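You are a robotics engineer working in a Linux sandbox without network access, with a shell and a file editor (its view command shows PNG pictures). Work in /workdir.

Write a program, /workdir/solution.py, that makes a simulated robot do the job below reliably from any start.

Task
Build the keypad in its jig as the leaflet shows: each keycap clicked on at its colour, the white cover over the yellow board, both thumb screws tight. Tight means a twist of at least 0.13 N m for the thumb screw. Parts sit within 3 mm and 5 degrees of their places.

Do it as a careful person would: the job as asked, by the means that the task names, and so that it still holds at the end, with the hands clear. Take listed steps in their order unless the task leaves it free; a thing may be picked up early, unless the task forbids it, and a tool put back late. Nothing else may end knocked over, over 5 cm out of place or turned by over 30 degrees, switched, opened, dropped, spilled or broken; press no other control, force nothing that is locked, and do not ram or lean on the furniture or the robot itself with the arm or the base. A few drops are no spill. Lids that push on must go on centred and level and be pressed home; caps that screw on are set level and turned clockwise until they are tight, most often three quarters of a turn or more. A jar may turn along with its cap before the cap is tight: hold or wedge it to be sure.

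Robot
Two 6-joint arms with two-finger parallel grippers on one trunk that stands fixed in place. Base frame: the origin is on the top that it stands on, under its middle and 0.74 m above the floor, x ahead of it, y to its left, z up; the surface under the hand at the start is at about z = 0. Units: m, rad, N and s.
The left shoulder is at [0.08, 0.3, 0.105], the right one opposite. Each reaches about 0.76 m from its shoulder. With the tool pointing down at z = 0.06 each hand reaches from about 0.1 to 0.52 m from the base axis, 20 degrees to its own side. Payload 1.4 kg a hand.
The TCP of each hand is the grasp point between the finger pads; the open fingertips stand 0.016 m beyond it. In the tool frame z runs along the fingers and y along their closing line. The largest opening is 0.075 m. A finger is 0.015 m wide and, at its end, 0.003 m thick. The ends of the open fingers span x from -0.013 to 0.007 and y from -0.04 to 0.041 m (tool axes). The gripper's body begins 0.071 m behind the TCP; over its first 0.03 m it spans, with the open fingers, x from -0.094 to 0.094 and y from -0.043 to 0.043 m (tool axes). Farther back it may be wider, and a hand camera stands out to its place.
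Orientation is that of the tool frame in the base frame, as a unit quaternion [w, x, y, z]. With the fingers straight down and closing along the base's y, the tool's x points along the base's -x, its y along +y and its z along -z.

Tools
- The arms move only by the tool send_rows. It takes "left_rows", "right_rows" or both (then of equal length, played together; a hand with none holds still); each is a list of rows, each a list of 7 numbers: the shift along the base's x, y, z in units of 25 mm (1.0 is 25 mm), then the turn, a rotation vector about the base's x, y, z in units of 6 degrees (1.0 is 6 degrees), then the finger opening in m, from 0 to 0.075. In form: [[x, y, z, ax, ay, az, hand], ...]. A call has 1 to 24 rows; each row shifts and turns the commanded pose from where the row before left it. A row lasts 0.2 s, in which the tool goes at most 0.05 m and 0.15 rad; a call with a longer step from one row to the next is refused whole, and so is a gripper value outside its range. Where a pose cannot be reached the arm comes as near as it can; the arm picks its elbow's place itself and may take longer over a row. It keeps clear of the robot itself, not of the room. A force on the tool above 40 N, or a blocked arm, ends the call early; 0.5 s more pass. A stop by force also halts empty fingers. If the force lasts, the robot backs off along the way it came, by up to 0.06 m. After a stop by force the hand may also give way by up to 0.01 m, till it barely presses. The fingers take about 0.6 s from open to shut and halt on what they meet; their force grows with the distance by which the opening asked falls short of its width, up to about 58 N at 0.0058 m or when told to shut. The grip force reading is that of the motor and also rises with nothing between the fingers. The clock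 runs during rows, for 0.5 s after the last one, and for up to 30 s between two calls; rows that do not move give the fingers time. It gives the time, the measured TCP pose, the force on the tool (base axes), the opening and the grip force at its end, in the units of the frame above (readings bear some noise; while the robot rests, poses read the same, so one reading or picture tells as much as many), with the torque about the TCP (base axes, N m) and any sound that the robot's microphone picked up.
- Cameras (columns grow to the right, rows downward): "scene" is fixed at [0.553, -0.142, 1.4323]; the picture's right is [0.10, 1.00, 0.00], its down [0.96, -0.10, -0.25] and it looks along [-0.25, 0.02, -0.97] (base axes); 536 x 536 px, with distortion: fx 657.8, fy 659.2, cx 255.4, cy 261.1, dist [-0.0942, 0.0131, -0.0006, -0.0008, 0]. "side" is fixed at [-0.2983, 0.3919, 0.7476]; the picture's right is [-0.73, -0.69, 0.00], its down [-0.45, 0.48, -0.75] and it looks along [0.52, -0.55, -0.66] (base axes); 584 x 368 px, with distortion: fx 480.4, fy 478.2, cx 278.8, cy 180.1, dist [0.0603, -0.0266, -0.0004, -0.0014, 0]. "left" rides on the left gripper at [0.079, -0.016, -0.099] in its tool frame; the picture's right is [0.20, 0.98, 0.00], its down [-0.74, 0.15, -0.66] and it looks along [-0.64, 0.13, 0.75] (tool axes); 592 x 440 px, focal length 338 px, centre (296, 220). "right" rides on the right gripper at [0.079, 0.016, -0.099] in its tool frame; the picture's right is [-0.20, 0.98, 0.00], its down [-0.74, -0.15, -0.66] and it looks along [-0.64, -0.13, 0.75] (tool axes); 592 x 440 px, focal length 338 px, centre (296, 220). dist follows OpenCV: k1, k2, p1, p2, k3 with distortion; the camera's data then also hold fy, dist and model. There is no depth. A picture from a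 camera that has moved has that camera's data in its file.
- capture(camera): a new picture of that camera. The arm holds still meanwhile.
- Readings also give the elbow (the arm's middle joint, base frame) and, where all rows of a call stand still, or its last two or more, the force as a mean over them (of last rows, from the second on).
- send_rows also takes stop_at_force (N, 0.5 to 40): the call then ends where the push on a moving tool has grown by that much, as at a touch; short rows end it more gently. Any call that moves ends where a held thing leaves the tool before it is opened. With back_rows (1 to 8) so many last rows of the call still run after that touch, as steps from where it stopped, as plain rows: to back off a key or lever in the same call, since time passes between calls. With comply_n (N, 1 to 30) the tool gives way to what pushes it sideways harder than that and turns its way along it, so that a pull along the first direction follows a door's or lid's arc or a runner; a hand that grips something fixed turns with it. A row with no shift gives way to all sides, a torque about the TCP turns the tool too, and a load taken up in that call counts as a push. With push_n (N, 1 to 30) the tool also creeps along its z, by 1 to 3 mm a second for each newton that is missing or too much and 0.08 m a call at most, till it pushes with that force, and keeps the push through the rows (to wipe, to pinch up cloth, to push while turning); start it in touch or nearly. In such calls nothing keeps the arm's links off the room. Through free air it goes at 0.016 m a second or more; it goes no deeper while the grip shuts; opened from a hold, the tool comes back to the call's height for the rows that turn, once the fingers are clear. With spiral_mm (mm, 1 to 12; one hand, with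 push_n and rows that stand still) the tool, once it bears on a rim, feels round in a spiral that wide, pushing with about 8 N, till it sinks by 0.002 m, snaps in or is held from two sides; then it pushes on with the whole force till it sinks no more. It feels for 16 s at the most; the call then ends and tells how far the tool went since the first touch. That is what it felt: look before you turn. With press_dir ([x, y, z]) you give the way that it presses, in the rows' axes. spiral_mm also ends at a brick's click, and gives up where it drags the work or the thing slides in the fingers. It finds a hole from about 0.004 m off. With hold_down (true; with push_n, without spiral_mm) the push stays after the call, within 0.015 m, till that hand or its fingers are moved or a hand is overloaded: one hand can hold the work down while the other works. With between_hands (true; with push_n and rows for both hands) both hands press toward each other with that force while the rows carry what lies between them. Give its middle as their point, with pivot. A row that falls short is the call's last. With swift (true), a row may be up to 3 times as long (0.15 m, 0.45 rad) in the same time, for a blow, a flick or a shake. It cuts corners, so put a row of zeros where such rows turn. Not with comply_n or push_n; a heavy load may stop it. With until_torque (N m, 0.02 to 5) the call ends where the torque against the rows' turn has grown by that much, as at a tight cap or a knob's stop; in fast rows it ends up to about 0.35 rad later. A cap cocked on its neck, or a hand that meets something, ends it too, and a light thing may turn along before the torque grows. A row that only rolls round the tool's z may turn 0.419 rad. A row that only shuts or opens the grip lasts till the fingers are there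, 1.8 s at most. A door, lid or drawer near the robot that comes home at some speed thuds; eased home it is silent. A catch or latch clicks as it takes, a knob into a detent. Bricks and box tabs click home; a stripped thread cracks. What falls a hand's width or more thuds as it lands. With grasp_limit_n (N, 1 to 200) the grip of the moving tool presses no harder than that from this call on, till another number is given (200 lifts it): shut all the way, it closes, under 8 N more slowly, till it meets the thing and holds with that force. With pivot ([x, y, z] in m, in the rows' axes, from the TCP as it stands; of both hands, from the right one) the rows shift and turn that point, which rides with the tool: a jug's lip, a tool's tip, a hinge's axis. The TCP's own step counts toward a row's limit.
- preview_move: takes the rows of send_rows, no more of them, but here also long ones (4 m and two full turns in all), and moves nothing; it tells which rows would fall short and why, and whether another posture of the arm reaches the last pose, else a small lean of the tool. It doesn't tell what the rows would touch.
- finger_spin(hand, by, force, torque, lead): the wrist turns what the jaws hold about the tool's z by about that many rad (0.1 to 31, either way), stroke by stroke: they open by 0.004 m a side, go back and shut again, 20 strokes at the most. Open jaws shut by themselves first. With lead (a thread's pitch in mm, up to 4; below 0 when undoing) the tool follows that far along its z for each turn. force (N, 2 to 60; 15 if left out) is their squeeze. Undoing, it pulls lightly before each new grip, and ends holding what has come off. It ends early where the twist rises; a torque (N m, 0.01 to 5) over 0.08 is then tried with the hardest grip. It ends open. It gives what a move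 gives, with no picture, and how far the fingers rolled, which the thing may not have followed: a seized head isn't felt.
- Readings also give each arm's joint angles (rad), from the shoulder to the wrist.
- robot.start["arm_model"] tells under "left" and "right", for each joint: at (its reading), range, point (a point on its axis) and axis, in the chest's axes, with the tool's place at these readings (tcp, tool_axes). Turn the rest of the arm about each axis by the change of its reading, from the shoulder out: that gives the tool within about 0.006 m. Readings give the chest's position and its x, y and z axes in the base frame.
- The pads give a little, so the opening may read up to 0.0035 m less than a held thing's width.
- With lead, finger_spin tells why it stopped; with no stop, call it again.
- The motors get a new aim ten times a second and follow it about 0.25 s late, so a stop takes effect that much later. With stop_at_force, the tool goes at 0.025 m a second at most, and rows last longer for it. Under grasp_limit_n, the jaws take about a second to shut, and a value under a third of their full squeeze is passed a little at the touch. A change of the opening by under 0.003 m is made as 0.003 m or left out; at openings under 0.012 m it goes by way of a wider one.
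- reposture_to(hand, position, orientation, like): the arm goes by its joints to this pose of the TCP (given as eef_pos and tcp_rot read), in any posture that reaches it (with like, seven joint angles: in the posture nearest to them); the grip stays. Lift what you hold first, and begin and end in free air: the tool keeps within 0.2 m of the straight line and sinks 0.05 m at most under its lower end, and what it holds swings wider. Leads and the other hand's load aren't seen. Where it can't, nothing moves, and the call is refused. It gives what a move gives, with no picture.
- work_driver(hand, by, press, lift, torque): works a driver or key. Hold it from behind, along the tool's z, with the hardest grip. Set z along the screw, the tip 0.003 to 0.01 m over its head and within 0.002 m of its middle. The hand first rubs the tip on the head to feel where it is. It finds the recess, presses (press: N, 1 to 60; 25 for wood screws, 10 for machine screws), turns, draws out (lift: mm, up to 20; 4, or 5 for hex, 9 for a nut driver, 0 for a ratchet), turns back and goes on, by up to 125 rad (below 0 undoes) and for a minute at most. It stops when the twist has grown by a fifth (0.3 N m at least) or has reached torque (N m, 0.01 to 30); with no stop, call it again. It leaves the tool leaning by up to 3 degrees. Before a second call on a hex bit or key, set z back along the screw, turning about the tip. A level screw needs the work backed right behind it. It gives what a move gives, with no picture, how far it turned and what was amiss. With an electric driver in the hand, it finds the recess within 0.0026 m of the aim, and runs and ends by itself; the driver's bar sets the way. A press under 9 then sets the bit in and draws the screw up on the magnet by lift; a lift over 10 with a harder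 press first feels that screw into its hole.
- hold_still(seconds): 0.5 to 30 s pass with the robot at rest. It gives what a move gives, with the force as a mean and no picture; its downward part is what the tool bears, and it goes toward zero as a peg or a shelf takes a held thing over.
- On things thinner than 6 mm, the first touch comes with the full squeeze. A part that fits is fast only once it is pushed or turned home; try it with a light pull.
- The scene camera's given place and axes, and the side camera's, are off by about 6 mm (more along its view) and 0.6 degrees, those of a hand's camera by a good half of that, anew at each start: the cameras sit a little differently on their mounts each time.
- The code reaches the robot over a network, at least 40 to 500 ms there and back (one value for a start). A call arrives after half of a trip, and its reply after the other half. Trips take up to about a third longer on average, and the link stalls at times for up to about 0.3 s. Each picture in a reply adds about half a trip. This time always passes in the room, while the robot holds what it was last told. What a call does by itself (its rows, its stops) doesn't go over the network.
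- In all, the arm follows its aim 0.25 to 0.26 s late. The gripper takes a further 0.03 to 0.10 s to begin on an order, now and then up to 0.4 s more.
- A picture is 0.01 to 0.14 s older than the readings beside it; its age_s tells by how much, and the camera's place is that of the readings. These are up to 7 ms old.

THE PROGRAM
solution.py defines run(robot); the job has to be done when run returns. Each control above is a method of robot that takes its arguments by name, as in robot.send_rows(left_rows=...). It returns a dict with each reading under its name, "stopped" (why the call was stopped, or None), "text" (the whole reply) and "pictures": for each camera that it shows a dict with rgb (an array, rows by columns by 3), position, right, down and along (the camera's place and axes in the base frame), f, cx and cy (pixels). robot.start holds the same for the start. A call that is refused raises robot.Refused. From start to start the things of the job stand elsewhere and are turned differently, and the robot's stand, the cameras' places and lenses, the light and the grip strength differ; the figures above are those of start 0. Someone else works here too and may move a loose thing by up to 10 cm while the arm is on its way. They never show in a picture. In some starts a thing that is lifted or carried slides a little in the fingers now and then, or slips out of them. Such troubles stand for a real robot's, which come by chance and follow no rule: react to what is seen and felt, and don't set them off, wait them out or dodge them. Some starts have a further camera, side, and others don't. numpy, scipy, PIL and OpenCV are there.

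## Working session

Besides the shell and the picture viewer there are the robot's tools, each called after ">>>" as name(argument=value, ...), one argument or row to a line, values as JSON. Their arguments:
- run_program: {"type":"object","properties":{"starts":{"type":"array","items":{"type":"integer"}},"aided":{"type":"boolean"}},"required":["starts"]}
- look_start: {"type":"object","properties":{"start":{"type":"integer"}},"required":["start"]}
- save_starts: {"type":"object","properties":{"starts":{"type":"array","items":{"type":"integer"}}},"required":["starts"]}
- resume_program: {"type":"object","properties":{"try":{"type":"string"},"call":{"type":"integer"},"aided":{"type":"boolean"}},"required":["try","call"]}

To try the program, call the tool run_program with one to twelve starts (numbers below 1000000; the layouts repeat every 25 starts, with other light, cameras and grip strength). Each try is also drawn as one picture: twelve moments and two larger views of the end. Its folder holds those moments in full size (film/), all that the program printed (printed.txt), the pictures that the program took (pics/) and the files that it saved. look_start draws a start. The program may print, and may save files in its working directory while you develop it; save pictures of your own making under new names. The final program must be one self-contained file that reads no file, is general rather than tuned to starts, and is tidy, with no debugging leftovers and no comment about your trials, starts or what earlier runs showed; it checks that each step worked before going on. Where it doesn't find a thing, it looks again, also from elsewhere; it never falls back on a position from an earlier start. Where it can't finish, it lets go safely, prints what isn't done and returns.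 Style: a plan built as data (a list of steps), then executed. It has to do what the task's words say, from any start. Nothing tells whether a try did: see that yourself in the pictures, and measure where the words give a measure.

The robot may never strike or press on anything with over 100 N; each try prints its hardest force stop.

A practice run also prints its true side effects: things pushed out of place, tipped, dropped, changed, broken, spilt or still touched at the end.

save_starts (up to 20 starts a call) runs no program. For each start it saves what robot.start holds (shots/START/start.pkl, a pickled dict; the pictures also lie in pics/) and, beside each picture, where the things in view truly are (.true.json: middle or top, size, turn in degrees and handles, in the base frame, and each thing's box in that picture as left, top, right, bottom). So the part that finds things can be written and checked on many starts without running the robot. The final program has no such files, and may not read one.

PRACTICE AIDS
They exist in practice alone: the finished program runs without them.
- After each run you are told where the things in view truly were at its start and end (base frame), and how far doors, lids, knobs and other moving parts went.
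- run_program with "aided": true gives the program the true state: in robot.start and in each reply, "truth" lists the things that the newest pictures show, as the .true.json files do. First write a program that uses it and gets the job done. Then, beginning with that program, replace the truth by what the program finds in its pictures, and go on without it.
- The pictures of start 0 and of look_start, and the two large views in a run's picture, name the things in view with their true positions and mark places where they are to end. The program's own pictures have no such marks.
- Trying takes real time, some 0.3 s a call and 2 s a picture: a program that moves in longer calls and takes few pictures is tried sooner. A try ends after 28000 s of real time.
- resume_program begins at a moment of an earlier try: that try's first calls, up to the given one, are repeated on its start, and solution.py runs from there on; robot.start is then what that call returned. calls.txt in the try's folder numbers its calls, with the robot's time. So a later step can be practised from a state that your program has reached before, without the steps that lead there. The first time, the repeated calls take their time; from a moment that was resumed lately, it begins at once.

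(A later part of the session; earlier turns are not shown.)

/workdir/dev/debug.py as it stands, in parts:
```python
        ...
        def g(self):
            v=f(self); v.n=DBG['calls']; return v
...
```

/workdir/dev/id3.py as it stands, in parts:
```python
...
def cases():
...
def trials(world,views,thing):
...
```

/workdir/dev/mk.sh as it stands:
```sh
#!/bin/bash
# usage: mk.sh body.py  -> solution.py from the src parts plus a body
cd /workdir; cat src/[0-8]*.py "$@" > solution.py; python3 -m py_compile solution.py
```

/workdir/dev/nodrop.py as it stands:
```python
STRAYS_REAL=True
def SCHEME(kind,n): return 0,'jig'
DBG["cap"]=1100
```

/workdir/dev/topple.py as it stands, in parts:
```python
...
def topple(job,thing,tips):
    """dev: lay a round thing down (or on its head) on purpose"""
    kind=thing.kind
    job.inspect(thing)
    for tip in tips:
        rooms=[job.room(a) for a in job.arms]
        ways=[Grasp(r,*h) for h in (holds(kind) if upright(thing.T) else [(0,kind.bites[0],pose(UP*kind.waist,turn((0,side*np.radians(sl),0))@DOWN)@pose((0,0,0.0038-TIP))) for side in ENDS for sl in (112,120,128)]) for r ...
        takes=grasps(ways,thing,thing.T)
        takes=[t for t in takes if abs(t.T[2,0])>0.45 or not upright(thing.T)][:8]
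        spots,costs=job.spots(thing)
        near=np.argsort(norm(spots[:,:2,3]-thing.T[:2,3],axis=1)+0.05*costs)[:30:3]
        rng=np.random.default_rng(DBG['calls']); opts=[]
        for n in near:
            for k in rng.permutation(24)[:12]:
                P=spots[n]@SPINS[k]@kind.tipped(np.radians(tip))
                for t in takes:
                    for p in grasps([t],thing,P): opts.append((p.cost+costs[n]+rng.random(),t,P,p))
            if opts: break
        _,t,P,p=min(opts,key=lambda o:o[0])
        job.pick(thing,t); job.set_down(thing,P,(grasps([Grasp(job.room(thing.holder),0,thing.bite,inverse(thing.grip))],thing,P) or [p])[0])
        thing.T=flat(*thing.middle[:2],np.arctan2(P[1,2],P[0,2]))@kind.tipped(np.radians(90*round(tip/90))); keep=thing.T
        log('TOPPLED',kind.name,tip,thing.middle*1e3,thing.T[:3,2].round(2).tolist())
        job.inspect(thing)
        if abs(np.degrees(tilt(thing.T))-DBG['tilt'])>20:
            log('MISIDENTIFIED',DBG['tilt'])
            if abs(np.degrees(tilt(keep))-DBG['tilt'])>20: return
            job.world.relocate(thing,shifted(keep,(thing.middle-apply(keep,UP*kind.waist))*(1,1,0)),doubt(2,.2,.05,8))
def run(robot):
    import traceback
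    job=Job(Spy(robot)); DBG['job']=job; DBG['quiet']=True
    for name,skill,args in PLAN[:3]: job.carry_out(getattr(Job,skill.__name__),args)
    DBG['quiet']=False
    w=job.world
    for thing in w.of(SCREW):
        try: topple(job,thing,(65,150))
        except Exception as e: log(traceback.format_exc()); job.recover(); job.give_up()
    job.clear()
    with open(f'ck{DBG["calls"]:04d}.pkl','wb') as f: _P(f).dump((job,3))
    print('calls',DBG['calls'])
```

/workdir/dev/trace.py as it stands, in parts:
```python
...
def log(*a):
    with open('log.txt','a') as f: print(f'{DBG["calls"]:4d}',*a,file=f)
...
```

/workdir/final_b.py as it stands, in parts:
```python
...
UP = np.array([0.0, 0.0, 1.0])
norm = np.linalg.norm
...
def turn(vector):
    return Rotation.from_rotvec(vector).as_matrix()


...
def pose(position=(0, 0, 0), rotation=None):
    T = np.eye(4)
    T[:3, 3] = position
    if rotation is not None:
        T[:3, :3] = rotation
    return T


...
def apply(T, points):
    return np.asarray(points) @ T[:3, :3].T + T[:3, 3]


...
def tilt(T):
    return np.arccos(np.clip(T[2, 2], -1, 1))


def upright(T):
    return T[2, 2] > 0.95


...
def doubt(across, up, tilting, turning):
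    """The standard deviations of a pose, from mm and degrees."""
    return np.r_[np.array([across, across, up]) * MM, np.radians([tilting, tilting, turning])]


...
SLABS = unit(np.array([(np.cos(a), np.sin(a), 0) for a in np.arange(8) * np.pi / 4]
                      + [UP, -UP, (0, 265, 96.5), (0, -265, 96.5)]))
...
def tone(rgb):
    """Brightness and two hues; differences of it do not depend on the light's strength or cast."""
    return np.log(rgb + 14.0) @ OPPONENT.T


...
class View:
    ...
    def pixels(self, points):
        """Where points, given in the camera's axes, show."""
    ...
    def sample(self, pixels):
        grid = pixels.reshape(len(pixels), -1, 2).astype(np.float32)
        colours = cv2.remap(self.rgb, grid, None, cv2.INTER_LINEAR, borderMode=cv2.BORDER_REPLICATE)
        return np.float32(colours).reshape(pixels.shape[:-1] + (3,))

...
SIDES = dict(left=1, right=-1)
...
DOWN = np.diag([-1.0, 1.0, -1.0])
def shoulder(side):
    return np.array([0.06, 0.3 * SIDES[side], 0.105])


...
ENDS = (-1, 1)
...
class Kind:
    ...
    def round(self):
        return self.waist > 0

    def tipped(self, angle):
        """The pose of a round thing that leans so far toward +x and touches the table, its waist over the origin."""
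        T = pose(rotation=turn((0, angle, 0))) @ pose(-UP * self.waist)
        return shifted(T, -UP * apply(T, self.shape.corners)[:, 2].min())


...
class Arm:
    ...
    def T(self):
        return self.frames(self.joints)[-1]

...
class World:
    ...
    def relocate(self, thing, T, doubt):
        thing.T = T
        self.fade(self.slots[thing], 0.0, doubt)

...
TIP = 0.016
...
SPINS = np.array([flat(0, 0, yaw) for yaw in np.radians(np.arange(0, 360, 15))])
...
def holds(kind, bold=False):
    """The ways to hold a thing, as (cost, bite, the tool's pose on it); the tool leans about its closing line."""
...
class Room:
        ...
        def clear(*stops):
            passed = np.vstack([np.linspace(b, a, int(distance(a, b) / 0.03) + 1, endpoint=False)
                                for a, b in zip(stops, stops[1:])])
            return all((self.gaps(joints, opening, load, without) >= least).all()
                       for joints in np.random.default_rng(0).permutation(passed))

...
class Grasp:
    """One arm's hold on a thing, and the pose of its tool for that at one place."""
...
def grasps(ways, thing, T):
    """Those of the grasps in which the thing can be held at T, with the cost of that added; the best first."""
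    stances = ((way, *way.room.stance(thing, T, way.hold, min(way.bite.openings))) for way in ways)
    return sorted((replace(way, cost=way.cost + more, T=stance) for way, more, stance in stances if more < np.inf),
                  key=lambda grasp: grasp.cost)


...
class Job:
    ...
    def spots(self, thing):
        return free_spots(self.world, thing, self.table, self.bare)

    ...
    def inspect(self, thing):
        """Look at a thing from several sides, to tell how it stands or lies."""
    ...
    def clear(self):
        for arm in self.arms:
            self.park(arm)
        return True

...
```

View /tmp/v.png

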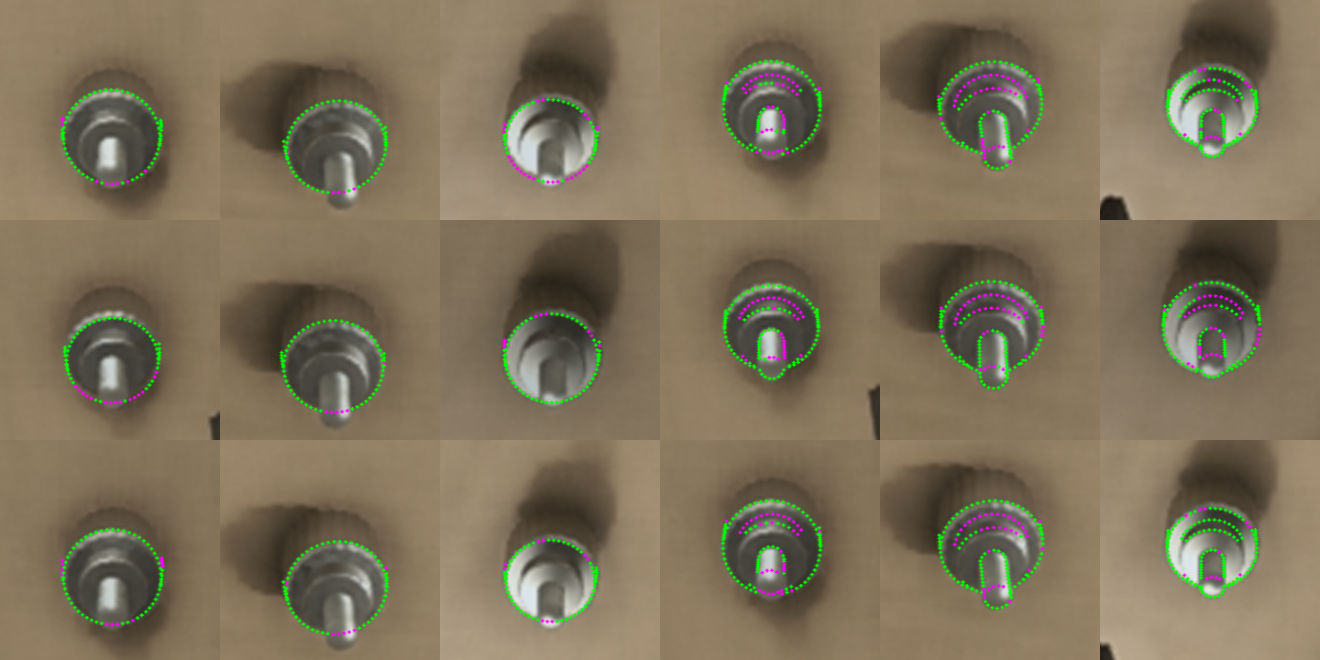

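```bash
cd /workdir; python3 - <<'EOF'
s=open('dev/topple.py').read()
s=s.replace("""        ways=[Grasp(r,*h) for h in (holds(kind) if upright(thing.T) else [(0,kind.bites[0],pose(UP*kind.waist,turn((0,side*np.radians(sl),0))@DOWN)@pose((0,0,0.0038-TIP))) for side in ENDS for sl in (112,120,128)]) for r in rooms]
""","""        SL=[(0,kind.bites[0],pose(UP*kind.waist,turn((0,side*np.radians(sl),0))@DOWN)@pose((0,0,0.0038-TIP))) for side in ENDS for sl in (115,125)]
        ways=[Grasp(r,*h) for h in (holds(kind) if upright(thing.T) else SL) for r in rooms]
""")
s=s.replace("""                for t in takes:
""","""                if tip<90 and not any(g.cost<1.5 for g in grasps([Grasp(r,*h) for h in SL for r in rooms],thing,spots[n]@SPINS[k]@kind.tipped(np.pi/2))): continue
                for t in takes:
""")
s=s.replace("norm(spots[:,:2,3]-thing.T[:2,3],axis=1)+0.05*costs)[:30:3]","norm(spots[:,:2,3]-thing.T[:2,3],axis=1)+0.05*costs+2*np.maximum(0,np.min([norm(spots[:,:2,3]-shoulder(s)[:2],axis=1) for s in SIDES],0)-0.36))[:30:3]")
s=s.replace("""    job.inspect(thing)
    for tip""","""    T0=thing.T; job.inspect(thing)
    if abs(thing.T[2,3]-T0[2,3])>0.004: log('MISIDENTIFIED height'); job.world.relocate(thing,T0,doubt(2,.2,.05,.01))
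    for tip""")
s=s.replace("""        try: topple(job,thing,(65,150))
""","""        try:
            topple(job,thing,(65,150))
            if abs(tilt(thing.T)-np.pi)<0.1:
                keep=thing.T; job.clear(); job.inspect(thing); job.world.relocate(thing,keep,doubt(1,.2,.05,.01))
""")
open('dev/topple.py','w').write(s)
EOF
dev/mk.sh dev/debug.py dev/trace.py dev/nodrop.py dev/drop.py dev/topple.py
```

```text
(no output)
```

>>> run_program(
  starts=[603,610],
  aided=true,
)

```text
start 603: the program ran to its end; ended at 331 s after 179 calls; force stops 0; side effects: none; picture: runs/052_start603/film.png
truly, at the start (base frame, m): grey keypad case middle [0.234, 0.172, 0.016], turned -92.0 degrees; yellow keypad board middle [0.237, 0.449, 0.019], turned -119.0 degrees; white keypad cover middle [0.461, 0.549, 0.011], turned 32.0 degrees; red keycap middle [0.28, -0.227, 0.008], turned -9.0 degrees; red keycap middle [0.356, -0.015, 0.008], turned 10.0 degrees; green keycap middle [0.169, 0.076, 0.008], turned -54.0 degrees; green keycap middle [0.284, -0.117, 0.008], turned 125.0 degrees; blue keycap middle [0.378, -0.183, 0.008], turned 89.0 degrees; blue keycap middle [0.176, -0.071, 0.008], turned -88.0 degrees; orange keycap middle [0.392, 0.024, 0.008], turned -122.0 degrees; orange keycap middle [0.208, -0.193, 0.008], turned 24.0 degrees; black keycap middle [0.231, -0.112, 0.008], turned -87.0 degrees; thumb screw middle [0.509, -0.124, 0.013], turned -97.0 degrees; thumb screw middle [0.458, -0.076, 0.013], turned -175.0 degrees; leaflet middle [0.586, 0.165, 0.133], turned -89.0 degrees; screw block middle [0.385, -0.1, 0.007], turned -90.0 degrees
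truly, at the end (base frame, m): grey keypad case middle [0.234, 0.172, 0.016], turned -92.0 degrees; yellow keypad board middle [0.237, 0.449, 0.019], turned -119.0 degrees; white keypad cover middle [0.461, 0.549, 0.011], turned 32.0 degrees; red keycap middle [0.28, -0.227, 0.008], turned -9.0 degrees; red keycap middle [0.356, -0.015, 0.008], turned 10.0 degrees; green keycap middle [0.169, 0.076, 0.008], turned -54.0 degrees; green keycap middle [0.284, -0.117, 0.008], turned 125.0 degrees; blue keycap middle [0.378, -0.183, 0.008], turned 89.0 degrees; blue keycap middle [0.176, -0.071, 0.008], turned -88.0 degrees; orange keycap middle [0.392, 0.024, 0.008], turned -122.0 degrees; orange keycap middle [0.208, -0.193, 0.008], turned 24.0 degrees; black keycap middle [0.231, -0.112, 0.008], turned -87.0 degrees; black keycap middle [0.337, -0.261, 0.008], turned 104.0 degrees; thumb screw middle [0.388, -0.238, 0.013], turned -168.0 degrees; thumb screw middle [0.3, -0.067, 0.013], turned -47.0 degrees; board rest middle [0.237, 0.449, 0.007], turned -119.0 degrees
calls 179

start 610: the program ran to its end; ended at 320 s after 174 calls; force stops 0; side effects: none; picture: runs/052_start610/film.png
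truly, at the start (base frame, m): grey keypad case middle [0.161, -0.107, 0.016], turned 109.0 degrees; yellow keypad board middle [0.262, 0.185, 0.019], turned -65.0 degrees; white keypad cover middle [0.467, 0.094, 0.011], turned 150.0 degrees; red keycap middle [0.135, -0.513, 0.008], turned -32.0 degrees; red keycap middle [0.268, -0.27, 0.008], turned -155.0 degrees; green keycap middle [0.251, -0.336, 0.008], turned -22.0 degrees; green keycap middle [0.256, -0.452, 0.008], turned 102.0 degrees; blue keycap middle [0.425, -0.58, 0.008], turned -116.0 degrees; blue keycap middle [0.205, -0.383, 0.008], turned 115.0 degrees; orange keycap middle [0.329, -0.398, 0.008], turned -15.0 degrees; orange keycap middle [0.28, -0.59, 0.008], turned 143.0 degrees; black keycap middle [0.156, -0.307, 0.008], turned -117.0 degrees; black keycap middle [0.373, -0.488, 0.008], turned 103.0 degrees; thumb screw middle [0.397, -0.308, 0.017], turned -99.0 degrees; thumb screw middle [0.39, -0.352, 0.017], turned -99.0 degrees; board rest middle [0.262, 0.185, 0.007], turned -65.0 degrees
truly, at the end (base frame, m): grey keypad case middle [0.161, -0.107, 0.016], turned 109.0 degrees; yellow keypad board middle [0.262, 0.185, 0.019], turned -65.0 degrees; white keypad cover middle [0.467, 0.094, 0.011], turned 150.0 degrees; red keycap middle [0.135, -0.513, 0.008], turned -32.0 degrees; red keycap middle [0.268, -0.27, 0.008], turned -155.0 degrees; green keycap middle [0.251, -0.336, 0.008], turned -22.0 degrees; green keycap middle [0.256, -0.452, 0.008], turned 102.0 degrees; blue keycap middle [0.425, -0.58, 0.008], turned -116.0 degrees; blue keycap middle [0.205, -0.383, 0.008], turned 115.0 degrees; orange keycap middle [0.329, -0.398, 0.008], turned -15.0 degrees;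 orange keycap middle [0.28, -0.59, 0.008], turned 143.0 degrees; black keycap middle [0.156, -0.307, 0.008], turned -117.0 degrees; black keycap middle [0.373, -0.488, 0.008], turned 103.0 degrees; thumb screw middle [0.313, -0.33, 0.013], turned -149.0 degrees; thumb screw middle [0.399, -0.477, 0.013], turned -79.0 degrees; screw block middle [0.395, -0.33, 0.007], turned -101.0 degrees
calls 174
```

```bash
cd /workdir; grep -h "IDENT\|TOPPLED\|Error\|Trouble\|pick " runs/052_start6*/log.txt | cut -c1-170
```

```text
  34    IDENTIFY thumb screw 0.96 mid [ 514.7 -124.    18. ] axis [0.0, 0.0, 1.0] TRUE [509.0 -124.0 0.0 yaw -97.0 tilt 0.0] 0
  34  pick thumb screw [514.7 -124.0 0.0 yaw 0.1 tilt 0.0] right bite 0.018 cost 2.8 lean 28
  53 TOPPLED thumb screw 65 [ 399.5 -240.9    8.9] [-0.5, 0.87, 0.0]
  62    IDENTIFY thumb screw 0.76 mid [ 395.9 -236.     8.9] axis [-0.58, 0.82, 0.0] TRUE [390.0 -240.0 -4.0 yaw -145.0 tilt 0.0] 90
  62  pick thumb screw [406.2 -250.7 8.9 yaw 125.1 tilt 90.0] right bite 0.018 cost 0.8 lean 25
  78 TOPPLED thumb screw 150 [ 402.8 -239.7    8. ] [-0.0, 0.0, -1.0]
  87    IDENTIFY thumb screw 0.86 mid [ 396.5 -238.3   18. ] axis [0.0, 0.0, 1.0] TRUE [388.0 -238.0 0.0 yaw -168.0 tilt 0.0] 180
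  87 MISIDENTIFIED 180
  99    IDENTIFY thumb screw 0.85 mid [ 396.3 -236.7   18. ] axis [0.0, 0.0, 1.0] TRUE [388.0 -238.0 0.0 yaw -168.0 tilt 0.0] 180
 113    IDENTIFY thumb screw 0.96 mid [463.  -74.5  18. ] axis [0.0, 0.0, 1.0] TRUE [458.0 -76.0 0.0 yaw -175.0 tilt 0.0] 0
 113  pick thumb screw [463.0 -74.5 0.0 yaw -0.0 tilt 0.0] right bite 0.018 cost 2.8 lean 28
 131 TOPPLED thumb screw 65 [339.7 -89.4   8.9] [0.26, -0.97, 0.0]
 141    IDENTIFY thumb screw 0.83 mid [334.8 -93.6   8.9] axis [0.29, -0.96, 0.0] TRUE [327.0 -90.0 -4.0 yaw 16.0 tilt 0.0] 90
 141  pick thumb screw [329.6 -76.4 8.9 yaw -73.4 tilt 90.0] right bite 0.018 cost 0.3 lean 25
 157 TOPPLED thumb screw 150 [311.  -59.8   8. ] [-0.0, -0.0, -1.0]
 166    IDENTIFY thumb screw 0.86 mid [305.9 -66.2  18. ] axis [0.0, 0.0, 1.0] TRUE [300.0 -67.0 0.0 yaw -47.0 tilt 0.0] 180
 166 MISIDENTIFIED 180
 177    IDENTIFY thumb screw 0.88 mid [305.1 -65.9  18. ] axis [0.0, 0.0, 1.0] TRUE [300.0 -67.0 0.0 yaw -47.0 tilt 0.0] 180
  32    IDENTIFY thumb screw 0.93 mid [ 381.3 -348.4   32. ] axis [0.0, 0.0, 1.0] TRUE [390.0 -352.0 4.0 yaw -99.0 tilt 0.0] 0
  32 MISIDENTIFIED height
  32  pick thumb screw [381.1 -351.5 4.0 yaw 80.6 tilt 0.0] right bite 0.018 cost 3.8 lean 28
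  49 TOPPLED thumb screw 65 [ 369.4 -419.1    8.9] [-0.5, -0.87, 0.0]
  59    IDENTIFY thumb screw 0.78 mid [ 368.2 -423.2    8.9] axis [-0.5, -0.86, 0.0] TRUE [378.0 -419.0 -4.0 yaw -30.0 tilt 0.0] 90
  59  pick thumb screw [377.2 -407.7 8.9 yaw -120.2 tilt 90.0] right bite 0.018 cost 1.0 lean -35
  76 TOPPLED thumb screw 150 [ 369.9 -416.6    8. ] [-0.0, -0.0, -1.0]
  85    IDENTIFY thumb screw 0.78 mid [ 370.7 -422.1    8. ] axis [0.0, -0.0, -1.0] TRUE [378.0 -424.0 0.0 yaw -79.0 tilt 0.0] 180
  96    IDENTIFY thumb screw 0.07 mid [ 361.8 -403.     8.9] axis [-0.68, -0.74, 0.0] TRUE [397.0 -308.0 4.0 yaw -99.0 tilt 0.0] 0
    raise Trouble(f"the {thing.kind.name} {reason}")
<run_path>.Trouble: the thumb screw is not where it was
 108    IDENTIFY thumb screw 0.95 mid [ 389.  -305.6   32. ] axis [0.0, 0.0, 1.0] TRUE [397.0 -308.0 4.0 yaw -99.0 tilt 0.0] 0
 108 MISIDENTIFIED height
 108  pick thumb screw [388.5 -308.3 4.0 yaw 80.6 tilt 0.0] right bite 0.018 cost 3.8 lean 28
 127 TOPPLED thumb screw 65 [ 308.2 -331.6    8.9] [-0.26, 0.97, 0.0]
 136    IDENTIFY thumb screw 0.76 mid [ 307.5 -326.3    8.9] axis [-0.28, 0.96, 0.0] TRUE [317.0 -331.0 -4.0 yaw -164.0 tilt 0.0] 90
 136  pick thumb screw [312.7 -343.5 8.9 yaw 106.5 tilt 90.0] right bite 0.018 cost 0.3 lean 25
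 152 TOPPLED thumb screw 150 [ 310.5 -328.6    8. ] [-0.0, -0.0, -1.0]
 161    IDENTIFY thumb screw 0.86 mid [ 305.1 -329.3   18. ] axis [0.0, 0.0, 1.0] TRUE [313.0 -330.0 0.0 yaw -149.0 tilt 0.0] 180
 161 MISIDENTIFIED 180
 172    IDENTIFY thumb screw 0.77 mid [ 304.7 -327.5    8. ] axis [0.0, -0.0, -1.0] TRUE [313.0 -330.0 0.0 yaw -149.0 tilt 0.0] 180
```

>>> run_program(
  starts=[601,604,607,612,615,619],
  aided=true,
)

```text
start 601: the program ran to its end; ended at 361 s after 213 calls; force stops 0; side effects: none; picture: runs/053_start601/film.png
truly, at the start (base frame, m): grey keypad case middle [0.096, 0.142, 0.016], turned -154.0 degrees; yellow keypad board middle [0.237, 0.353, 0.019], turned -96.0 degrees; white keypad cover middle [0.366, 0.164, 0.011], turned 89.0 degrees; red keycap middle [0.237, -0.413, 0.008], turned -39.0 degrees; red keycap middle [0.35, -0.168, 0.008], turned -66.0 degrees; green keycap middle [0.22, -0.193, 0.008], turned -58.0 degrees; green keycap middle [0.317, -0.237, 0.008], turned -55.0 degrees; blue keycap middle [0.307, -0.297, 0.008], turned -118.0 degrees; orange keycap middle [0.154, -0.21, 0.008], turned -78.0 degrees; black keycap middle [0.135, -0.31, 0.008], turned -139.0 degrees; black keycap middle [0.355, -0.408, 0.008], turned 46.0 degrees; thumb screw middle [0.191, -0.095, 0.013], turned -2.0 degrees; thumb screw middle [0.44, -0.285, 0.017], turned -70.0 degrees; screw block middle [0.432, -0.265, 0.007], turned -70.0 degrees; board rest middle [0.237, 0.353, 0.007], turned -96.0 degrees; leaflet middle [0.552, 0.026, 0.133], turned -85.0 degrees
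truly, at the end (base frame, m): grey keypad case middle [0.096, 0.142, 0.016], turned -154.0 degrees; yellow keypad board middle [0.237, 0.353, 0.019], turned -96.0 degrees; white keypad cover middle [0.366, 0.164, 0.011], turned 89.0 degrees; red keycap middle [0.237, -0.413, 0.008], turned -39.0 degrees; red keycap middle [0.35, -0.168, 0.008], turned -66.0 degrees; green keycap middle [0.22, -0.193, 0.008], turned -58.0 degrees; green keycap middle [0.317, -0.237, 0.008], turned -55.0 degrees; blue keycap middle [0.246, -0.458, 0.008], turned 159.0 degrees; blue keycap middle [0.307, -0.297, 0.008], turned -118.0 degrees; orange keycap middle [0.154, -0.21, 0.008], turned -78.0 degrees; orange keycap middle [0.221, -0.498, 0.008], turned 34.0 degrees; black keycap middle [0.135, -0.31, 0.008], turned -139.0 degrees; black keycap middle [0.345, -0.408, 0.008], turned 46.0 degrees; thumb screw middle [0.182, -0.096, 0.013], turned -151.0 degrees; thumb screw middle [0.364, -0.266, 0.013], turned 13.0 degrees; board rest middle [0.237, 0.353, 0.007], turned -96.0 degrees
calls 213

start 604: the program ran to its end; ended at 267 s after 149 calls; force stops 0; side effects: none; picture: runs/053_start604/film.png
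truly, at the start (base frame, m): grey keypad case middle [0.214, 0.207, 0.016], turned -101.0 degrees; yellow keypad board middle [0.159, 0.456, 0.019], turned -65.0 degrees; white keypad cover middle [0.367, 0.508, 0.011], turned -89.0 degrees; red keycap middle [0.168, -0.096, 0.008], turned 141.0 degrees; red keycap middle [0.269, -0.044, 0.008], turned -113.0 degrees; green keycap middle [0.067, 0.041, 0.008], turned 136.0 degrees; green keycap middle [0.386, -0.077, 0.008], turned -67.0 degrees; blue keycap middle [0.266, -0.174, 0.008], turned 72.0 degrees; blue keycap middle [0.142, -0.144, 0.008], turned 105.0 degrees; orange keycap middle [0.253, -0.098, 0.008], turned -86.0 degrees; orange keycap middle [0.369, -0.183, 0.008], turned -105.0 degrees; black keycap middle [0.259, -0.132, 0.008], turned 70.0 degrees; black keycap middle [0.309, -0.234, 0.008], turned -110.0 degrees; thumb screw middle [0.376, -0.13, 0.013], turned 151.0 degrees; thumb screw middle [0.433, -0.079, 0.017], turned -92.0 degrees; screw block middle [0.434, -0.057, 0.007], turned -92.0 degrees
truly, at the end (base frame, m): grey keypad case middle [0.214, 0.207, 0.016], turned -101.0 degrees; yellow keypad board middle [0.159, 0.456, 0.019], turned -65.0 degrees; white keypad cover middle [0.367, 0.508, 0.011], turned -89.0 degrees; red keycap middle [0.168, -0.096, 0.008], turned 141.0 degrees; red keycap middle [0.269, -0.044, 0.008], turned -113.0 degrees; green keycap middle [0.067, 0.041, 0.008], turned 136.0 degrees; green keycap middle [0.386, -0.077, 0.008], turned -67.0 degrees; blue keycap middle [0.266, -0.174, 0.008], turned 72.0 degrees; blue keycap middle [0.142, -0.144, 0.008], turned 105.0 degrees; orange keycap middle [0.253, -0.098, 0.008], turned -86.0 degrees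; orange keycap middle [0.369, -0.183, 0.008], turned -105.0 degrees; black keycap middle [0.259, -0.132, 0.008], turned 70.0 degrees; black keycap middle [0.309, -0.234, 0.008], turned -110.0 degrees; thumb screw middle [0.381, -0.118, 0.013], turned -136.0 degrees; thumb screw middle [0.336, -0.024, 0.009], turned 153.0 degrees; board rest middle [0.159, 0.456, 0.007], turned -65.0 degrees
calls 149

start 607: the program ran to its end; ended at 306 s after 174 calls; force stops 0; side effects: none; picture: runs/053_start607/film.png
truly, at the start (base frame, m): grey keypad case middle [0.229, -0.064, 0.016], turned -94.0 degrees; yellow keypad board middle [0.263, 0.179, 0.019], turned -89.0 degrees; white keypad cover middle [0.433, 0.257, 0.011], turned 52.0 degrees; red keycap middle [0.054, -0.477, 0.008], turned 81.0 degrees; red keycap middle [0.414, -0.245, 0.008], turned 31.0 degrees; green keycap middle [0.206, -0.257, 0.008], turned -26.0 degrees; green keycap middle [0.251, -0.42, 0.008], turned 76.0 degrees; blue keycap middle [0.206, -0.491, 0.008], turned 4.0 degrees; blue keycap middle [0.175, -0.43, 0.008], turned 54.0 degrees; orange keycap middle [0.384, -0.305, 0.008], turned -124.0 degrees; orange keycap middle [0.359, -0.64, 0.008], turned -78.0 degrees; black keycap middle [0.284, -0.364, 0.008], turned 113.0 degrees; black keycap middle [0.257, -0.513, 0.008], turned -52.0 degrees; thumb screw middle [0.387, -0.411, 0.017], turned -96.0 degrees; thumb screw middle [0.382, -0.455, 0.017], turned -96.0 degrees; screw block middle [0.385, -0.433, 0.007], turned -96.0 degrees
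truly, at the end (base frame, m): grey keypad case middle [0.229, -0.064, 0.016], turned -94.0 degrees; yellow keypad board middle [0.263, 0.179, 0.019], turned -89.0 degrees; white keypad cover middle [0.433, 0.257, 0.011], turned 52.0 degrees; red keycap middle [0.054, -0.477, 0.008], turned 81.0 degrees; red keycap middle [0.414, -0.245, 0.008], turned 31.0 degrees; green keycap middle [0.206, -0.257, 0.008], turned -26.0 degrees; green keycap middle [0.251, -0.42, 0.008], turned 76.0 degrees; blue keycap middle [0.206, -0.491, 0.008], turned 4.0 degrees; blue keycap middle [0.175, -0.43, 0.008], turned 54.0 degrees; orange keycap middle [0.384, -0.305, 0.008], turned -124.0 degrees; orange keycap middle [0.359, -0.64, 0.008], turned -78.0 degrees; black keycap middle [0.284, -0.364, 0.008], turned 113.0 degrees; black keycap middle [0.257, -0.513, 0.008], turned -52.0 degrees; thumb screw middle [0.331, -0.361, 0.013], turned -168.0 degrees; thumb screw middle [0.304, -0.446, 0.013], turned 150.0 degrees; screw block middle [0.386, -0.434, 0.007], turned -98.0 degrees
calls 174

start 612: the program ran to its end; ended at 392 s after 184 calls; force stops 0; side effects: none; picture: runs/053_start612/film.png
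truly, at the start (base frame, m): grey keypad case middle [0.227, 0.194, 0.016], turned -91.0 degrees; yellow keypad board middle [0.202, 0.43, 0.019], turned -126.0 degrees; white keypad cover middle [0.391, 0.376, 0.011], turned -63.0 degrees; red keycap middle [0.24, -0.069, 0.008], turned 36.0 degrees; red keycap middle [0.306, 0.012, 0.008], turned 92.0 degrees; green keycap middle [0.142, 0.074, 0.008], turned -67.0 degrees; green keycap middle [0.426, -0.13, 0.008], turned -85.0 degrees; blue keycap middle [0.299, -0.179, 0.008], turned -37.0 degrees; blue keycap middle [0.111, -0.05, 0.008], turned 33.0 degrees; orange keycap middle [0.46, -0.019, 0.008], turned 90.0 degrees; orange keycap middle [0.227, -0.175, 0.008], turned 94.0 degrees; black keycap middle [0.396, 0.051, 0.008], turned -24.0 degrees; black keycap middle [0.483, -0.149, 0.008], turned -53.0 degrees; thumb screw middle [0.434, 0.031, 0.013], turned -151.0 degrees; thumb screw middle [0.512, -0.099, 0.013], turned -163.0 degrees; leaflet middle [0.59, 0.192, 0.133], turned -90.0 degrees
truly, at the end (base frame, m): grey keypad case middle [0.227, 0.194, 0.016], turned -91.0 degrees; yellow keypad board middle [0.202, 0.43, 0.019], turned -126.0 degrees; white keypad cover middle [0.391, 0.376, 0.011], turned -63.0 degrees; red keycap middle [0.24, -0.069, 0.008], turned 36.0 degrees; red keycap middle [0.306, 0.012, 0.008], turned 92.0 degrees; green keycap middle [0.142, 0.074, 0.008], turned -67.0 degrees; green keycap middle [0.426, -0.13, 0.008], turned -85.0 degrees; blue keycap middle [0.299, -0.179, 0.008], turned -37.0 degrees; blue keycap middle [0.111, -0.05, 0.008], turned 33.0 degrees; orange keycap middle [0.46, -0.019, 0.008], turned 90.0 degrees; orange keycap middle [0.227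, -0.175, 0.008], turned 94.0 degrees; black keycap middle [0.396, 0.051, 0.008], turned -24.0 degrees; black keycap middle [0.483, -0.149, 0.008], turned -53.0 degrees; thumb screw middle [0.31, -0.064, 0.013], turned -134.0 degrees; thumb screw middle [0.407, -0.182, 0.013], turned -74.0 degrees; board rest middle [0.202, 0.43, 0.007], turned -126.0 degrees
calls 184

start 615: the program ran to its end; ended at 340 s after 185 calls; force stops 0; side effects: none; picture: runs/053_start615/film.png
truly, at the start (base frame, m): grey keypad case middle [0.114, 0.08, 0.016], turned 100.0 degrees; yellow keypad board middle [0.281, 0.322, 0.019], turned -117.0 degrees; white keypad cover middle [0.408, 0.397, 0.011], turned -88.0 degrees; red keycap middle [0.25, -0.233, 0.008], turned -161.0 degrees; red keycap middle [0.221, 0.032, 0.008], turned -153.0 degrees; green keycap middle [0.257, 0.111, 0.008], turned -40.0 degrees; green keycap middle [0.417, -0.154, 0.008], turned 150.0 degrees; blue keycap middle [0.501, -0.225, 0.008], turned -7.0 degrees; blue keycap middle [0.064, -0.138, 0.008], turned -12.0 degrees; orange keycap middle [0.405, -0.052, 0.008], turned -70.0 degrees; orange keycap middle [0.173, -0.183, 0.008], turned -164.0 degrees; black keycap middle [0.182, -0.129, 0.008], turned 165.0 degrees; black keycap middle [0.232, -0.136, 0.008], turned -115.0 degrees; thumb screw middle [0.474, -0.049, 0.017], turned -106.0 degrees; thumb screw middle [0.462, -0.092, 0.017], turned -106.0 degrees; board rest middle [0.281, 0.322, 0.007], turned -117.0 degrees
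truly, at the end (base frame, m): grey keypad case middle [0.114, 0.08, 0.016], turned 100.0 degrees; yellow keypad board middle [0.281, 0.322, 0.019], turned -117.0 degrees; white keypad cover middle [0.408, 0.397, 0.011], turned -88.0 degrees; red keycap middle [0.25, -0.233, 0.008], turned -161.0 degrees; red keycap middle [0.221, 0.032, 0.008], turned -153.0 degrees; green keycap middle [0.257, 0.111, 0.008], turned -40.0 degrees; green keycap middle [0.417, -0.154, 0.008], turned 150.0 degrees; blue keycap middle [0.501, -0.225, 0.008], turned -7.0 degrees; blue keycap middle [0.064, -0.138, 0.008], turned -12.0 degrees; orange keycap middle [0.405, -0.052, 0.008], turned -70.0 degrees; orange keycap middle [0.173, -0.183, 0.008], turned -164.0 degrees; black keycap middle [0.182, -0.129, 0.008], turned 165.0 degrees; black keycap middle [0.232, -0.136, 0.008], turned -115.0 degrees; thumb screw middle [0.314, -0.091, 0.013], turned 179.0 degrees; thumb screw middle [0.379, -0.11, 0.013], turned 16.0 degrees; board rest middle [0.281, 0.322, 0.007], turned -117.0 degrees
calls 185

start 619: the program ran to its end; ended at 346 s after 182 calls; force stops 0; side effects: none; picture: runs/053_start619/film.png
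truly, at the start (base frame, m): grey keypad case middle [0.188, 0.198, 0.016], turned -88.0 degrees; yellow keypad board middle [0.219, 0.502, 0.019], turned -102.0 degrees; white keypad cover middle [0.396, 0.574, 0.011], turned -115.0 degrees; red keycap middle [0.33, -0.206, 0.008], turned -75.0 degrees; red keycap middle [0.253, 0.073, 0.008], turned -162.0 degrees; green keycap middle [0.147, 0.016, 0.008], turned -63.0 degrees; green keycap middle [0.233, -0.141, 0.008], turned -60.0 degrees; blue keycap middle [0.294, -0.303, 0.008], turned 110.0 degrees; blue keycap middle [0.115, -0.09, 0.008], turned 63.0 degrees; orange keycap middle [0.302, -0.024, 0.008], turned -60.0 degrees; orange keycap middle [0.311, -0.102, 0.008], turned -89.0 degrees; black keycap middle [0.251, -0.087, 0.008], turned -101.0 degrees; black keycap middle [0.479, -0.097, 0.008], turned 30.0 degrees; thumb screw middle [0.407, -0.058, 0.017], turned -100.0 degrees; thumb screw middle [0.472, -0.014, 0.013], turned 74.0 degrees; leaflet middle [0.603, 0.233, 0.133], turned -95.0 degrees
truly, at the end (base frame, m): grey keypad case middle [0.188, 0.198, 0.016], turned -88.0 degrees; yellow keypad board middle [0.219, 0.502, 0.019], turned -102.0 degrees; white keypad cover middle [0.396, 0.574, 0.011], turned -115.0 degrees; red keycap middle [0.33, -0.206, 0.008], turned -75.0 degrees; red keycap middle [0.253, 0.073, 0.008], turned -162.0 degrees; green keycap middle [0.147, 0.016, 0.008], turned -63.0 degrees; green keycap middle [0.233, -0.141, 0.008], turned -60.0 degrees; blue keycap middle [0.294, -0.303, 0.008], turned 110.0 degrees; blue keycap middle [0.115, -0.09, 0.008], turned 63.0 degrees; orange keycap middle [0.302, -0.024, 0.008], turned -60.0 degrees; orange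 keycap middle [0.311, -0.102, 0.008], turned -89.0 degrees; black keycap middle [0.251, -0.087, 0.008], turned -101.0 degrees; black keycap middle [0.479, -0.097, 0.008], turned 30.0 degrees; thumb screw middle [0.334, -0.152, 0.013], turned 144.0 degrees; thumb screw middle [0.342, -0.065, 0.013], turned 178.0 degrees; board rest middle [0.219, 0.502, 0.007], turned -102.0 degrees
calls 182
```

```bash
cd /workdir; grep "IDENTIFY\|Error\|Trouble:" runs/053_start6*/log.txt | sed 's/runs\/053_start//; s/log.txt: *//; s/IDENTIFY thumb screw//; s/TRUE \[[^]]*\]//' | cut -c1-110
```

```text
601/76     0.98 mid [191.9 -92.7  18. ] axis [0.0, 0.0, 1.0]  0
601/101     0.82 mid [191.  -93.8   8.9] axis [0.62, -0.78, 0.0]  90
601/126     0.88 mid [182.  -92.4  18. ] axis [0.0, 0.0, 1.0]  180
601/138     0.88 mid [183.8 -93.8  18. ] axis [0.0, 0.0, 1.0]  180
601/148     0.96 mid [ 440.8 -281.    22. ] axis [-0.0, -0.0, 1.0]  0
601/175     0.79 mid [ 370.7 -298.2    8.9] axis [0.23, -0.97, 0.0]  90
601/200     0.72 mid [ 366.9 -262.5    8. ] axis [0.0, -0.0, -1.0]  180
601/211     0.85 mid [ 367.  -262.6   18. ] axis [0.0, 0.0, 1.0]  180
604/32     0.96 mid [ 367.3 -128.4   18. ] axis [0.0, 0.0, 1.0]  0
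604/62     0.81 mid [ 368.2 -123.8    8.9] axis [0.0, -1.0, 0.0]  90
604/93     0.89 mid [ 371.6 -117.2   18. ] axis [0.0, 0.0, 1.0]  180
604/104     0.81 mid [ 372.  -118.7   18. ] axis [0.0, 0.0, 1.0]  180
604/114     0.97 mid [423.8 -77.5  32. ] axis [0.0, 0.0, 1.0]  0
604/146     0.00 mid [342.4 -92.3  18. ] axis [0.0, 0.0, 1.0]  180
604/<run_path>.Trouble: the thumb screw is not where it was
607/32     0.95 mid [ 383.1 -454.6   32. ] axis [0.0, 0.0, 1.0]  0
607/59     0.79 mid [ 309.4 -452.8    8.9] axis [-0.5, -0.87, 0.0]  90
607/86     0.75 mid [ 306.7 -447.4    8. ] axis [0.0, -0.0, -1.0]  180
607/97     0.85 mid [ 307. -447.   18.] axis [0.0, 0.0, 1.0]  180
607/107     0.95 mid [ 389.4 -410.9   22.1] axis [0.0, -0.0, 1.0]  0
607/135     0.75 mid [ 344.1 -354.6    8.9] axis [0.06, 1.0, 0.0]  90
607/161     0.79 mid [ 334.3 -360.1    8. ] axis [0.0, -0.0, -1.0]  180
607/172     0.79 mid [ 334.2 -359.6    8. ] axis [0.0, 0.0, -1.0]  180
612/33     0.98 mid [427.6  33.7  18. ] axis [0.0, 0.0, 1.0]  0
612/65     0.80 mid [310.7 -59.9   8.9] axis [-0.88, 0.47, 0.0]  90
612/91     0.87 mid [302.3 -61.5  18. ] axis [0.0, 0.0, 1.0]  180
612/102     0.86 mid [303.6 -61.8  18. ] axis [0.0, 0.0, 1.0]  180
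612/116     0.96 mid [504.9 -97.1  18. ] axis [0.0, 0.0, 1.0]  0
612/145     0.76 mid [ 400.8 -180.     8.9] axis [0.49, -0.87, 0.0]  90
612/171     0.86 mid [ 399.3 -181.3   18. ] axis [0.0, 0.0, 1.0]  180
612/182     0.81 mid [ 399.1 -179.2    8. ] axis [0.0, 0.0, -1.0]  180
615/32     0.93 mid [454.1 -94.4  32. ] axis [0.0, 0.0, 1.0]  0
615/59     0.84 mid [ 370.2 -118.7    8.9] axis [0.02, -1.0, 0.0]  90
615/93     0.85 mid [ 371.6 -114.    18. ] axis [0.0, 0.0, 1.0]  180
615/104     0.88 mid [ 370.4 -113.    18. ] axis [0.0, 0.0, 1.0]  180
615/118     0.90 mid [467.1 -50.5  22.1] axis [0.0, -0.0, 1.0]  0
615/145     0.79 mid [310.5 -88.7   8.9] axis [0.25, -0.97, 0.0]  90
615/170     0.85 mid [306.4 -92.8  18. ] axis [0.0, 0.0, 1.0]  180
615/182     0.81 mid [306.9 -93.3  18. ] axis [0.0, 0.0, 1.0]  180
619/36     0.97 mid [469.6 -12.6  18. ] axis [0.0, 0.0, 1.0]  0
619/66     0.77 mid [343.5 -62.6   8.9] axis [0.54, -0.84, 0.0]  90
619/92     0.92 mid [342.  -63.9  18. ] axis [0.0, 0.0, 1.0]  180
619/103     0.89 mid [342.2 -63.5  18. ] axis [0.0, 0.0, 1.0]  180
619/113     0.89 mid [405.7 -54.1  32. ] axis [0.0, 0.0, 1.0]  0
619/144     0.83 mid [ 336.7 -147.8    8.9] axis [-0.84, 0.55, 0.0]  90
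619/169     0.91 mid [ 334.6 -150.5   18. ] axis [0.0, 0.0, 1.0]  180
619/180     0.90 mid [ 334.7 -150.4   18. ] axis [0.0, 0.0, 1.0]  180
```

```bash
cd /workdir/dev; cat > id4.py <<'EOF'
exec(open('/workdir/dev/id3.py').read().split("if __name__")[0])
_st=standing
def standing(*a,**k): return [T for T in _st(*a,**k) if abs(T[2,2])>0.9]
ims=[]
for name,w,views,t,tr in cases():
    if tr['tilt']==90: continue
    res=sorted(trials(w,views,t),key=lambda o:-o[0])
    up=[r for r in res if upright(r[1])][0]; dn=[r for r in res if not upright(r[1])][0]
    out=[]
    for v,f in zip(views,up[2]):
        pts=np.vstack([SLABS[:8]*(r,r,0) for r in (0.001,0.0025,0.004,0.0055)])+(0,0,0.026)
        b=tone(v.sample(v.pixels(apply(f.T,pts))))[:,0]
        A=np.c_[pts[:,:2],np.ones(len(pts))]; r=b-A@np.linalg.lstsq(A,b,rcond=None)[0]
        out.append((round(float(b.std()),3),round(float(r.std()),3)))
    print(name[4:],tr['tilt'],f'up {up[0]:.0f} z{up[1][2,3]*1e3:.0f} dz {np.mean(up[3],0)[2]*1e3:.1f} | dn {dn[0]:.0f} dz {np.mean(dn[3],0)[2]*1e3:.1f}','std',np.median([o[0] for o in out]),'res',[o[1] for o in out])
EOF
grep -n "^SLABS" -A2 ../src/*.py; time python3 id4.py
```

```text
../src/20_shapes.py:15:SLABS = unit(np.array([(np.cos(a), np.sin(a), 0) for a in np.arange(8) * np.pi / 4]
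../src/20_shapes.py-16-                      + [UP, -UP, (0, 265, 96.5), (0, -265, 96.5)]))
../src/20_shapes.py-17-
start6030034 0 up 51 z0 dz 5.0 | dn -117 dz 6.9 std 0.004 res [0.003, 0.003, 0.004]
start6030078 0 up 52 z0 dz 2.1 | dn -118 dz 4.3 std 0.006 res [0.004, 0.004, 0.003]
start6050037 0 up 48 z0 dz 6.0 | dn -73 dz 11.6 std 0.003 res [0.003, 0.006, 0.002]
start6050084 0 up 53 z4 dz 8.8 | dn -80 dz 6.2 std 0.006 res [0.003, 0.002, 0.003]
start6080033 0 up 58 z0 dz 3.9 | dn -116 dz 7.8 std 0.003 res [0.003, 0.003, 0.009]
start6080053 0 up 57 z0 dz 5.5 | dn -108 dz 8.0 std 0.005 res [0.005, 0.003, 0.01]
start6100032 0 up 46 z14 dz -3.6 | dn -85 dz 3.9 std 0.009 res [0.006, 0.009, 0.006]
start6100072 0 up 53 z14 dz -4.5 | dn -83 dz 3.4 std 0.008 res [0.007, 0.006, 0.009]
start6030036 0 up 53 z0 dz 5.0 | dn -122 dz 6.4 std 0.003 res [0.003, 0.003, 0.004]
start6030079 0 up 55 z0 dz 2.6 | dn -115 dz 4.7 std 0.006 res [0.004, 0.003, 0.002]
start6100032 0 up 46 z14 dz -3.6 | dn -88 dz 3.9 std 0.007 res [0.007, 0.008, 0.004]
start6100052 0 up 46 z14 dz -4.4 | dn -89 dz 3.0 std 0.008 res [0.008, 0.007, 0.002]
start6030034 0 up 51 z0 dz 5.4 | dn -121 dz 7.2 std 0.005 res [0.004, 0.002, 0.004]
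start6030087 180 up 34 z0 dz -8.8 | dn 18 dz -0.8 std 0.141 res [0.147, 0.117, 0.094]
start6030099 180 up 32 z0 dz -10.3 | dn 31 dz -1.6 std 0.148 res [0.152, 0.123, 0.1]
start6030113 0 up 54 z0 dz 2.5 | dn -117 dz 4.9 std 0.005 res [0.003, 0.002, 0.002]
start6030166 180 up 35 z0 dz -10.0 | dn -3 dz -1.1 std 0.115 res [0.16, 0.047, 0.053]
start6030177 180 up 40 z0 dz -10.2 | dn 12 dz -1.0 std 0.119 res [0.161, 0.051, 0.065]
start6100032 0 up 47 z14 dz -3.8 | dn -85 dz 3.7 std 0.008 res [0.007, 0.008, 0.005]
start6100085 180 up 19 z0 dz -11.1 | dn 31 dz -2.3 std 0.161 res [0.162, 0.15, 0.078]
start6100096 180 up -142 z0 dz 0.0 | dn -264 dz -0.0 std 0.007 res [0.007, 0.005, 0.005]
start6100108 0 up 53 z14 dz -4.8 | dn -82 dz 3.1 std 0.006 res [0.006, 0.006, 0.005]
start6100161 180 up 35 z0 dz -10.0 | dn 13 dz -0.2 std 0.169 res [0.15, 0.147, 0.127]
start6100172 180 up -22 z0 dz -6.6 | dn 29 dz -2.5 std 0.167 res [0.16, 0.142, 0.118]
start6010076 0 up 57 z0 dz 4.2 | dn -74 dz 8.0 std 0.013 res [0.005, 0.003, 0.004]
start6010126 180 up 39 z0 dz -11.5 | dn 8 dz -2.6 std 0.142 res [0.186, 0.076, 0.055]
start6010138 180 up 38 z0 dz -13.1 | dn 13 dz -2.8 std 0.141 res [0.21, 0.065, 0.051]
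start6010148 0 up 53 z4 dz 5.2 | dn -78 dz 2.5 std 0.006 res [0.006, 0.005, 0.003]
start6010200 180 up -15 z0 dz -9.6 | dn 9 dz -1.4 std 0.197 res [0.173, 0.14, 0.194]
start6010211 180 up 33 z0 dz -10.3 | dn 9 dz -1.0 std 0.164 res [0.182, 0.147, 0.122]
start6040032 0 up 54 z0 dz 3.2 | dn -66 dz 9.3 std 0.012 res [0.011, 0.009, 0.005]
start6040093 180 up 40 z0 dz -9.7 | dn 37 dz -2.5 std 0.154 res [0.194, 0.093, 0.106]
start6040104 180 up 24 z0 dz -11.0 | dn 16 dz -2.0 std 0.159 res [0.21, 0.08, 0.126]
start6040114 0 up 55 z14 dz -3.6 | dn -82 dz 4.2 std 0.011 res [0.01, 0.007, 0.004]
start6040146 180 up -142 z0 dz 1.4 | dn -288 dz -0.0 std 0.007 res [0.007, 0.007, 0.006]
start6070032 0 up 51 z14 dz -2.2 | dn -81 dz 5.5 std 0.006 res [0.006, 0.005, 0.003]
start6070086 180 up -12 z0 dz -6.5 | dn 19 dz -0.7 std 0.138 res [0.105, 0.158, 0.065]
start6070097 180 up 31 z0 dz -9.1 | dn 17 dz -0.4 std 0.149 res [0.12, 0.174, 0.058]
start6070107 0 up 51 z4 dz 7.2 | dn -77 dz 4.6 std 0.006 res [0.004, 0.004, 0.004]
start6070161 180 up -31 z0 dz -6.6 | dn 39 dz -2.1 std 0.155 res [0.133, 0.147, 0.108]
start6070172 180 up -33 z0 dz -6.8 | dn 35 dz -1.9 std 0.165 res [0.144, 0.145, 0.102]
start6120033 0 up 56 z0 dz 2.7 | dn -73 dz 8.5 std 0.006 res [0.005, 0.006, 0.007]
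start6120091 180 up 36 z0 dz -11.2 | dn 25 dz -3.7 std 0.119 res [0.211, 0.058, 0.073]
start6120102 180 up 35 z0 dz -12.8 | dn 31 dz -4.2 std 0.118 res [0.201, 0.063, 0.07]
start6120116 0 up 52 z0 dz 2.6 | dn -107 dz 4.7 std 0.005 res [0.004, 0.003, 0.003]
start6120171 180 up 34 z0 dz -11.7 | dn 32 dz -3.6 std 0.144 res [0.207, 0.118, 0.091]
start6120182 180 up 43 z0 dz -14.1 | dn 45 dz -4.5 std 0.146 res [0.206, 0.116, 0.116]
start6150032 0 up 47 z14 dz -1.3 | dn -95 dz 5.9 std 0.009 res [0.008, 0.007, 0.005]
start6150093 180 up 32 z0 dz -10.9 | dn 8 dz -3.6 std 0.163 res [0.197, 0.065, 0.118]
start6150104 180 up 39 z0 dz -12.2 | dn 14 dz -2.2 std 0.17 res [0.199, 0.072, 0.119]
start6150118 0 up 42 z4 dz 5.4 | dn -82 dz 2.8 std 0.008 res [0.007, 0.007, 0.004]
start6150170 180 up 32 z0 dz -11.3 | dn 2 dz -2.5 std 0.122 res [0.209, 0.04, 0.07]
start6150182 180 up 25 z0 dz -11.6 | dn 17 dz -3.3 std 0.14 res [0.206, 0.065, 0.082]
start6190036 0 up 54 z0 dz 5.9 | dn -121 dz 6.4 std 0.01 res [0.009, 0.006, 0.004]
start6190092 180 up 45 z0 dz -11.7 | dn 37 dz -3.4 std 0.133 res [0.185, 0.073, 0.066]
start6190103 180 up 41 z0 dz -10.6 | dn 24 dz -1.8 std 0.139 res [0.164, 0.072, 0.086]
start6190113 0 up 40 z14 dz -3.5 | dn -92 dz 4.4 std 0.009 res [0.009, 0.005, 0.004]
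start6190169 180 up 45 z0 dz -11.1 | dn 17 dz -1.6 std 0.14 res [0.175, 0.082, 0.078]
start6190180 180 up 44 z0 dz -11.3 | dn 15 dz -1.1 std 0.137 res [0.193, 0.082, 0.097]
603_426 180 up 26 z0 dz -10.9 | dn 25 dz -3.9 std 0.142 res [0.168, 0.087, 0.122]
603_447 180 up 31 z0 dz -12.6 | dn 11 dz -1.9 std 0.131 res [0.185, 0.093, 0.09]
603_471 180 up 34 z0 dz -11.6 | dn 33 dz -3.7 std 0.142 res [0.174, 0.083, 0.119]
real	0m40.420s
user	0m38.974s
sys	0m1.036s
```

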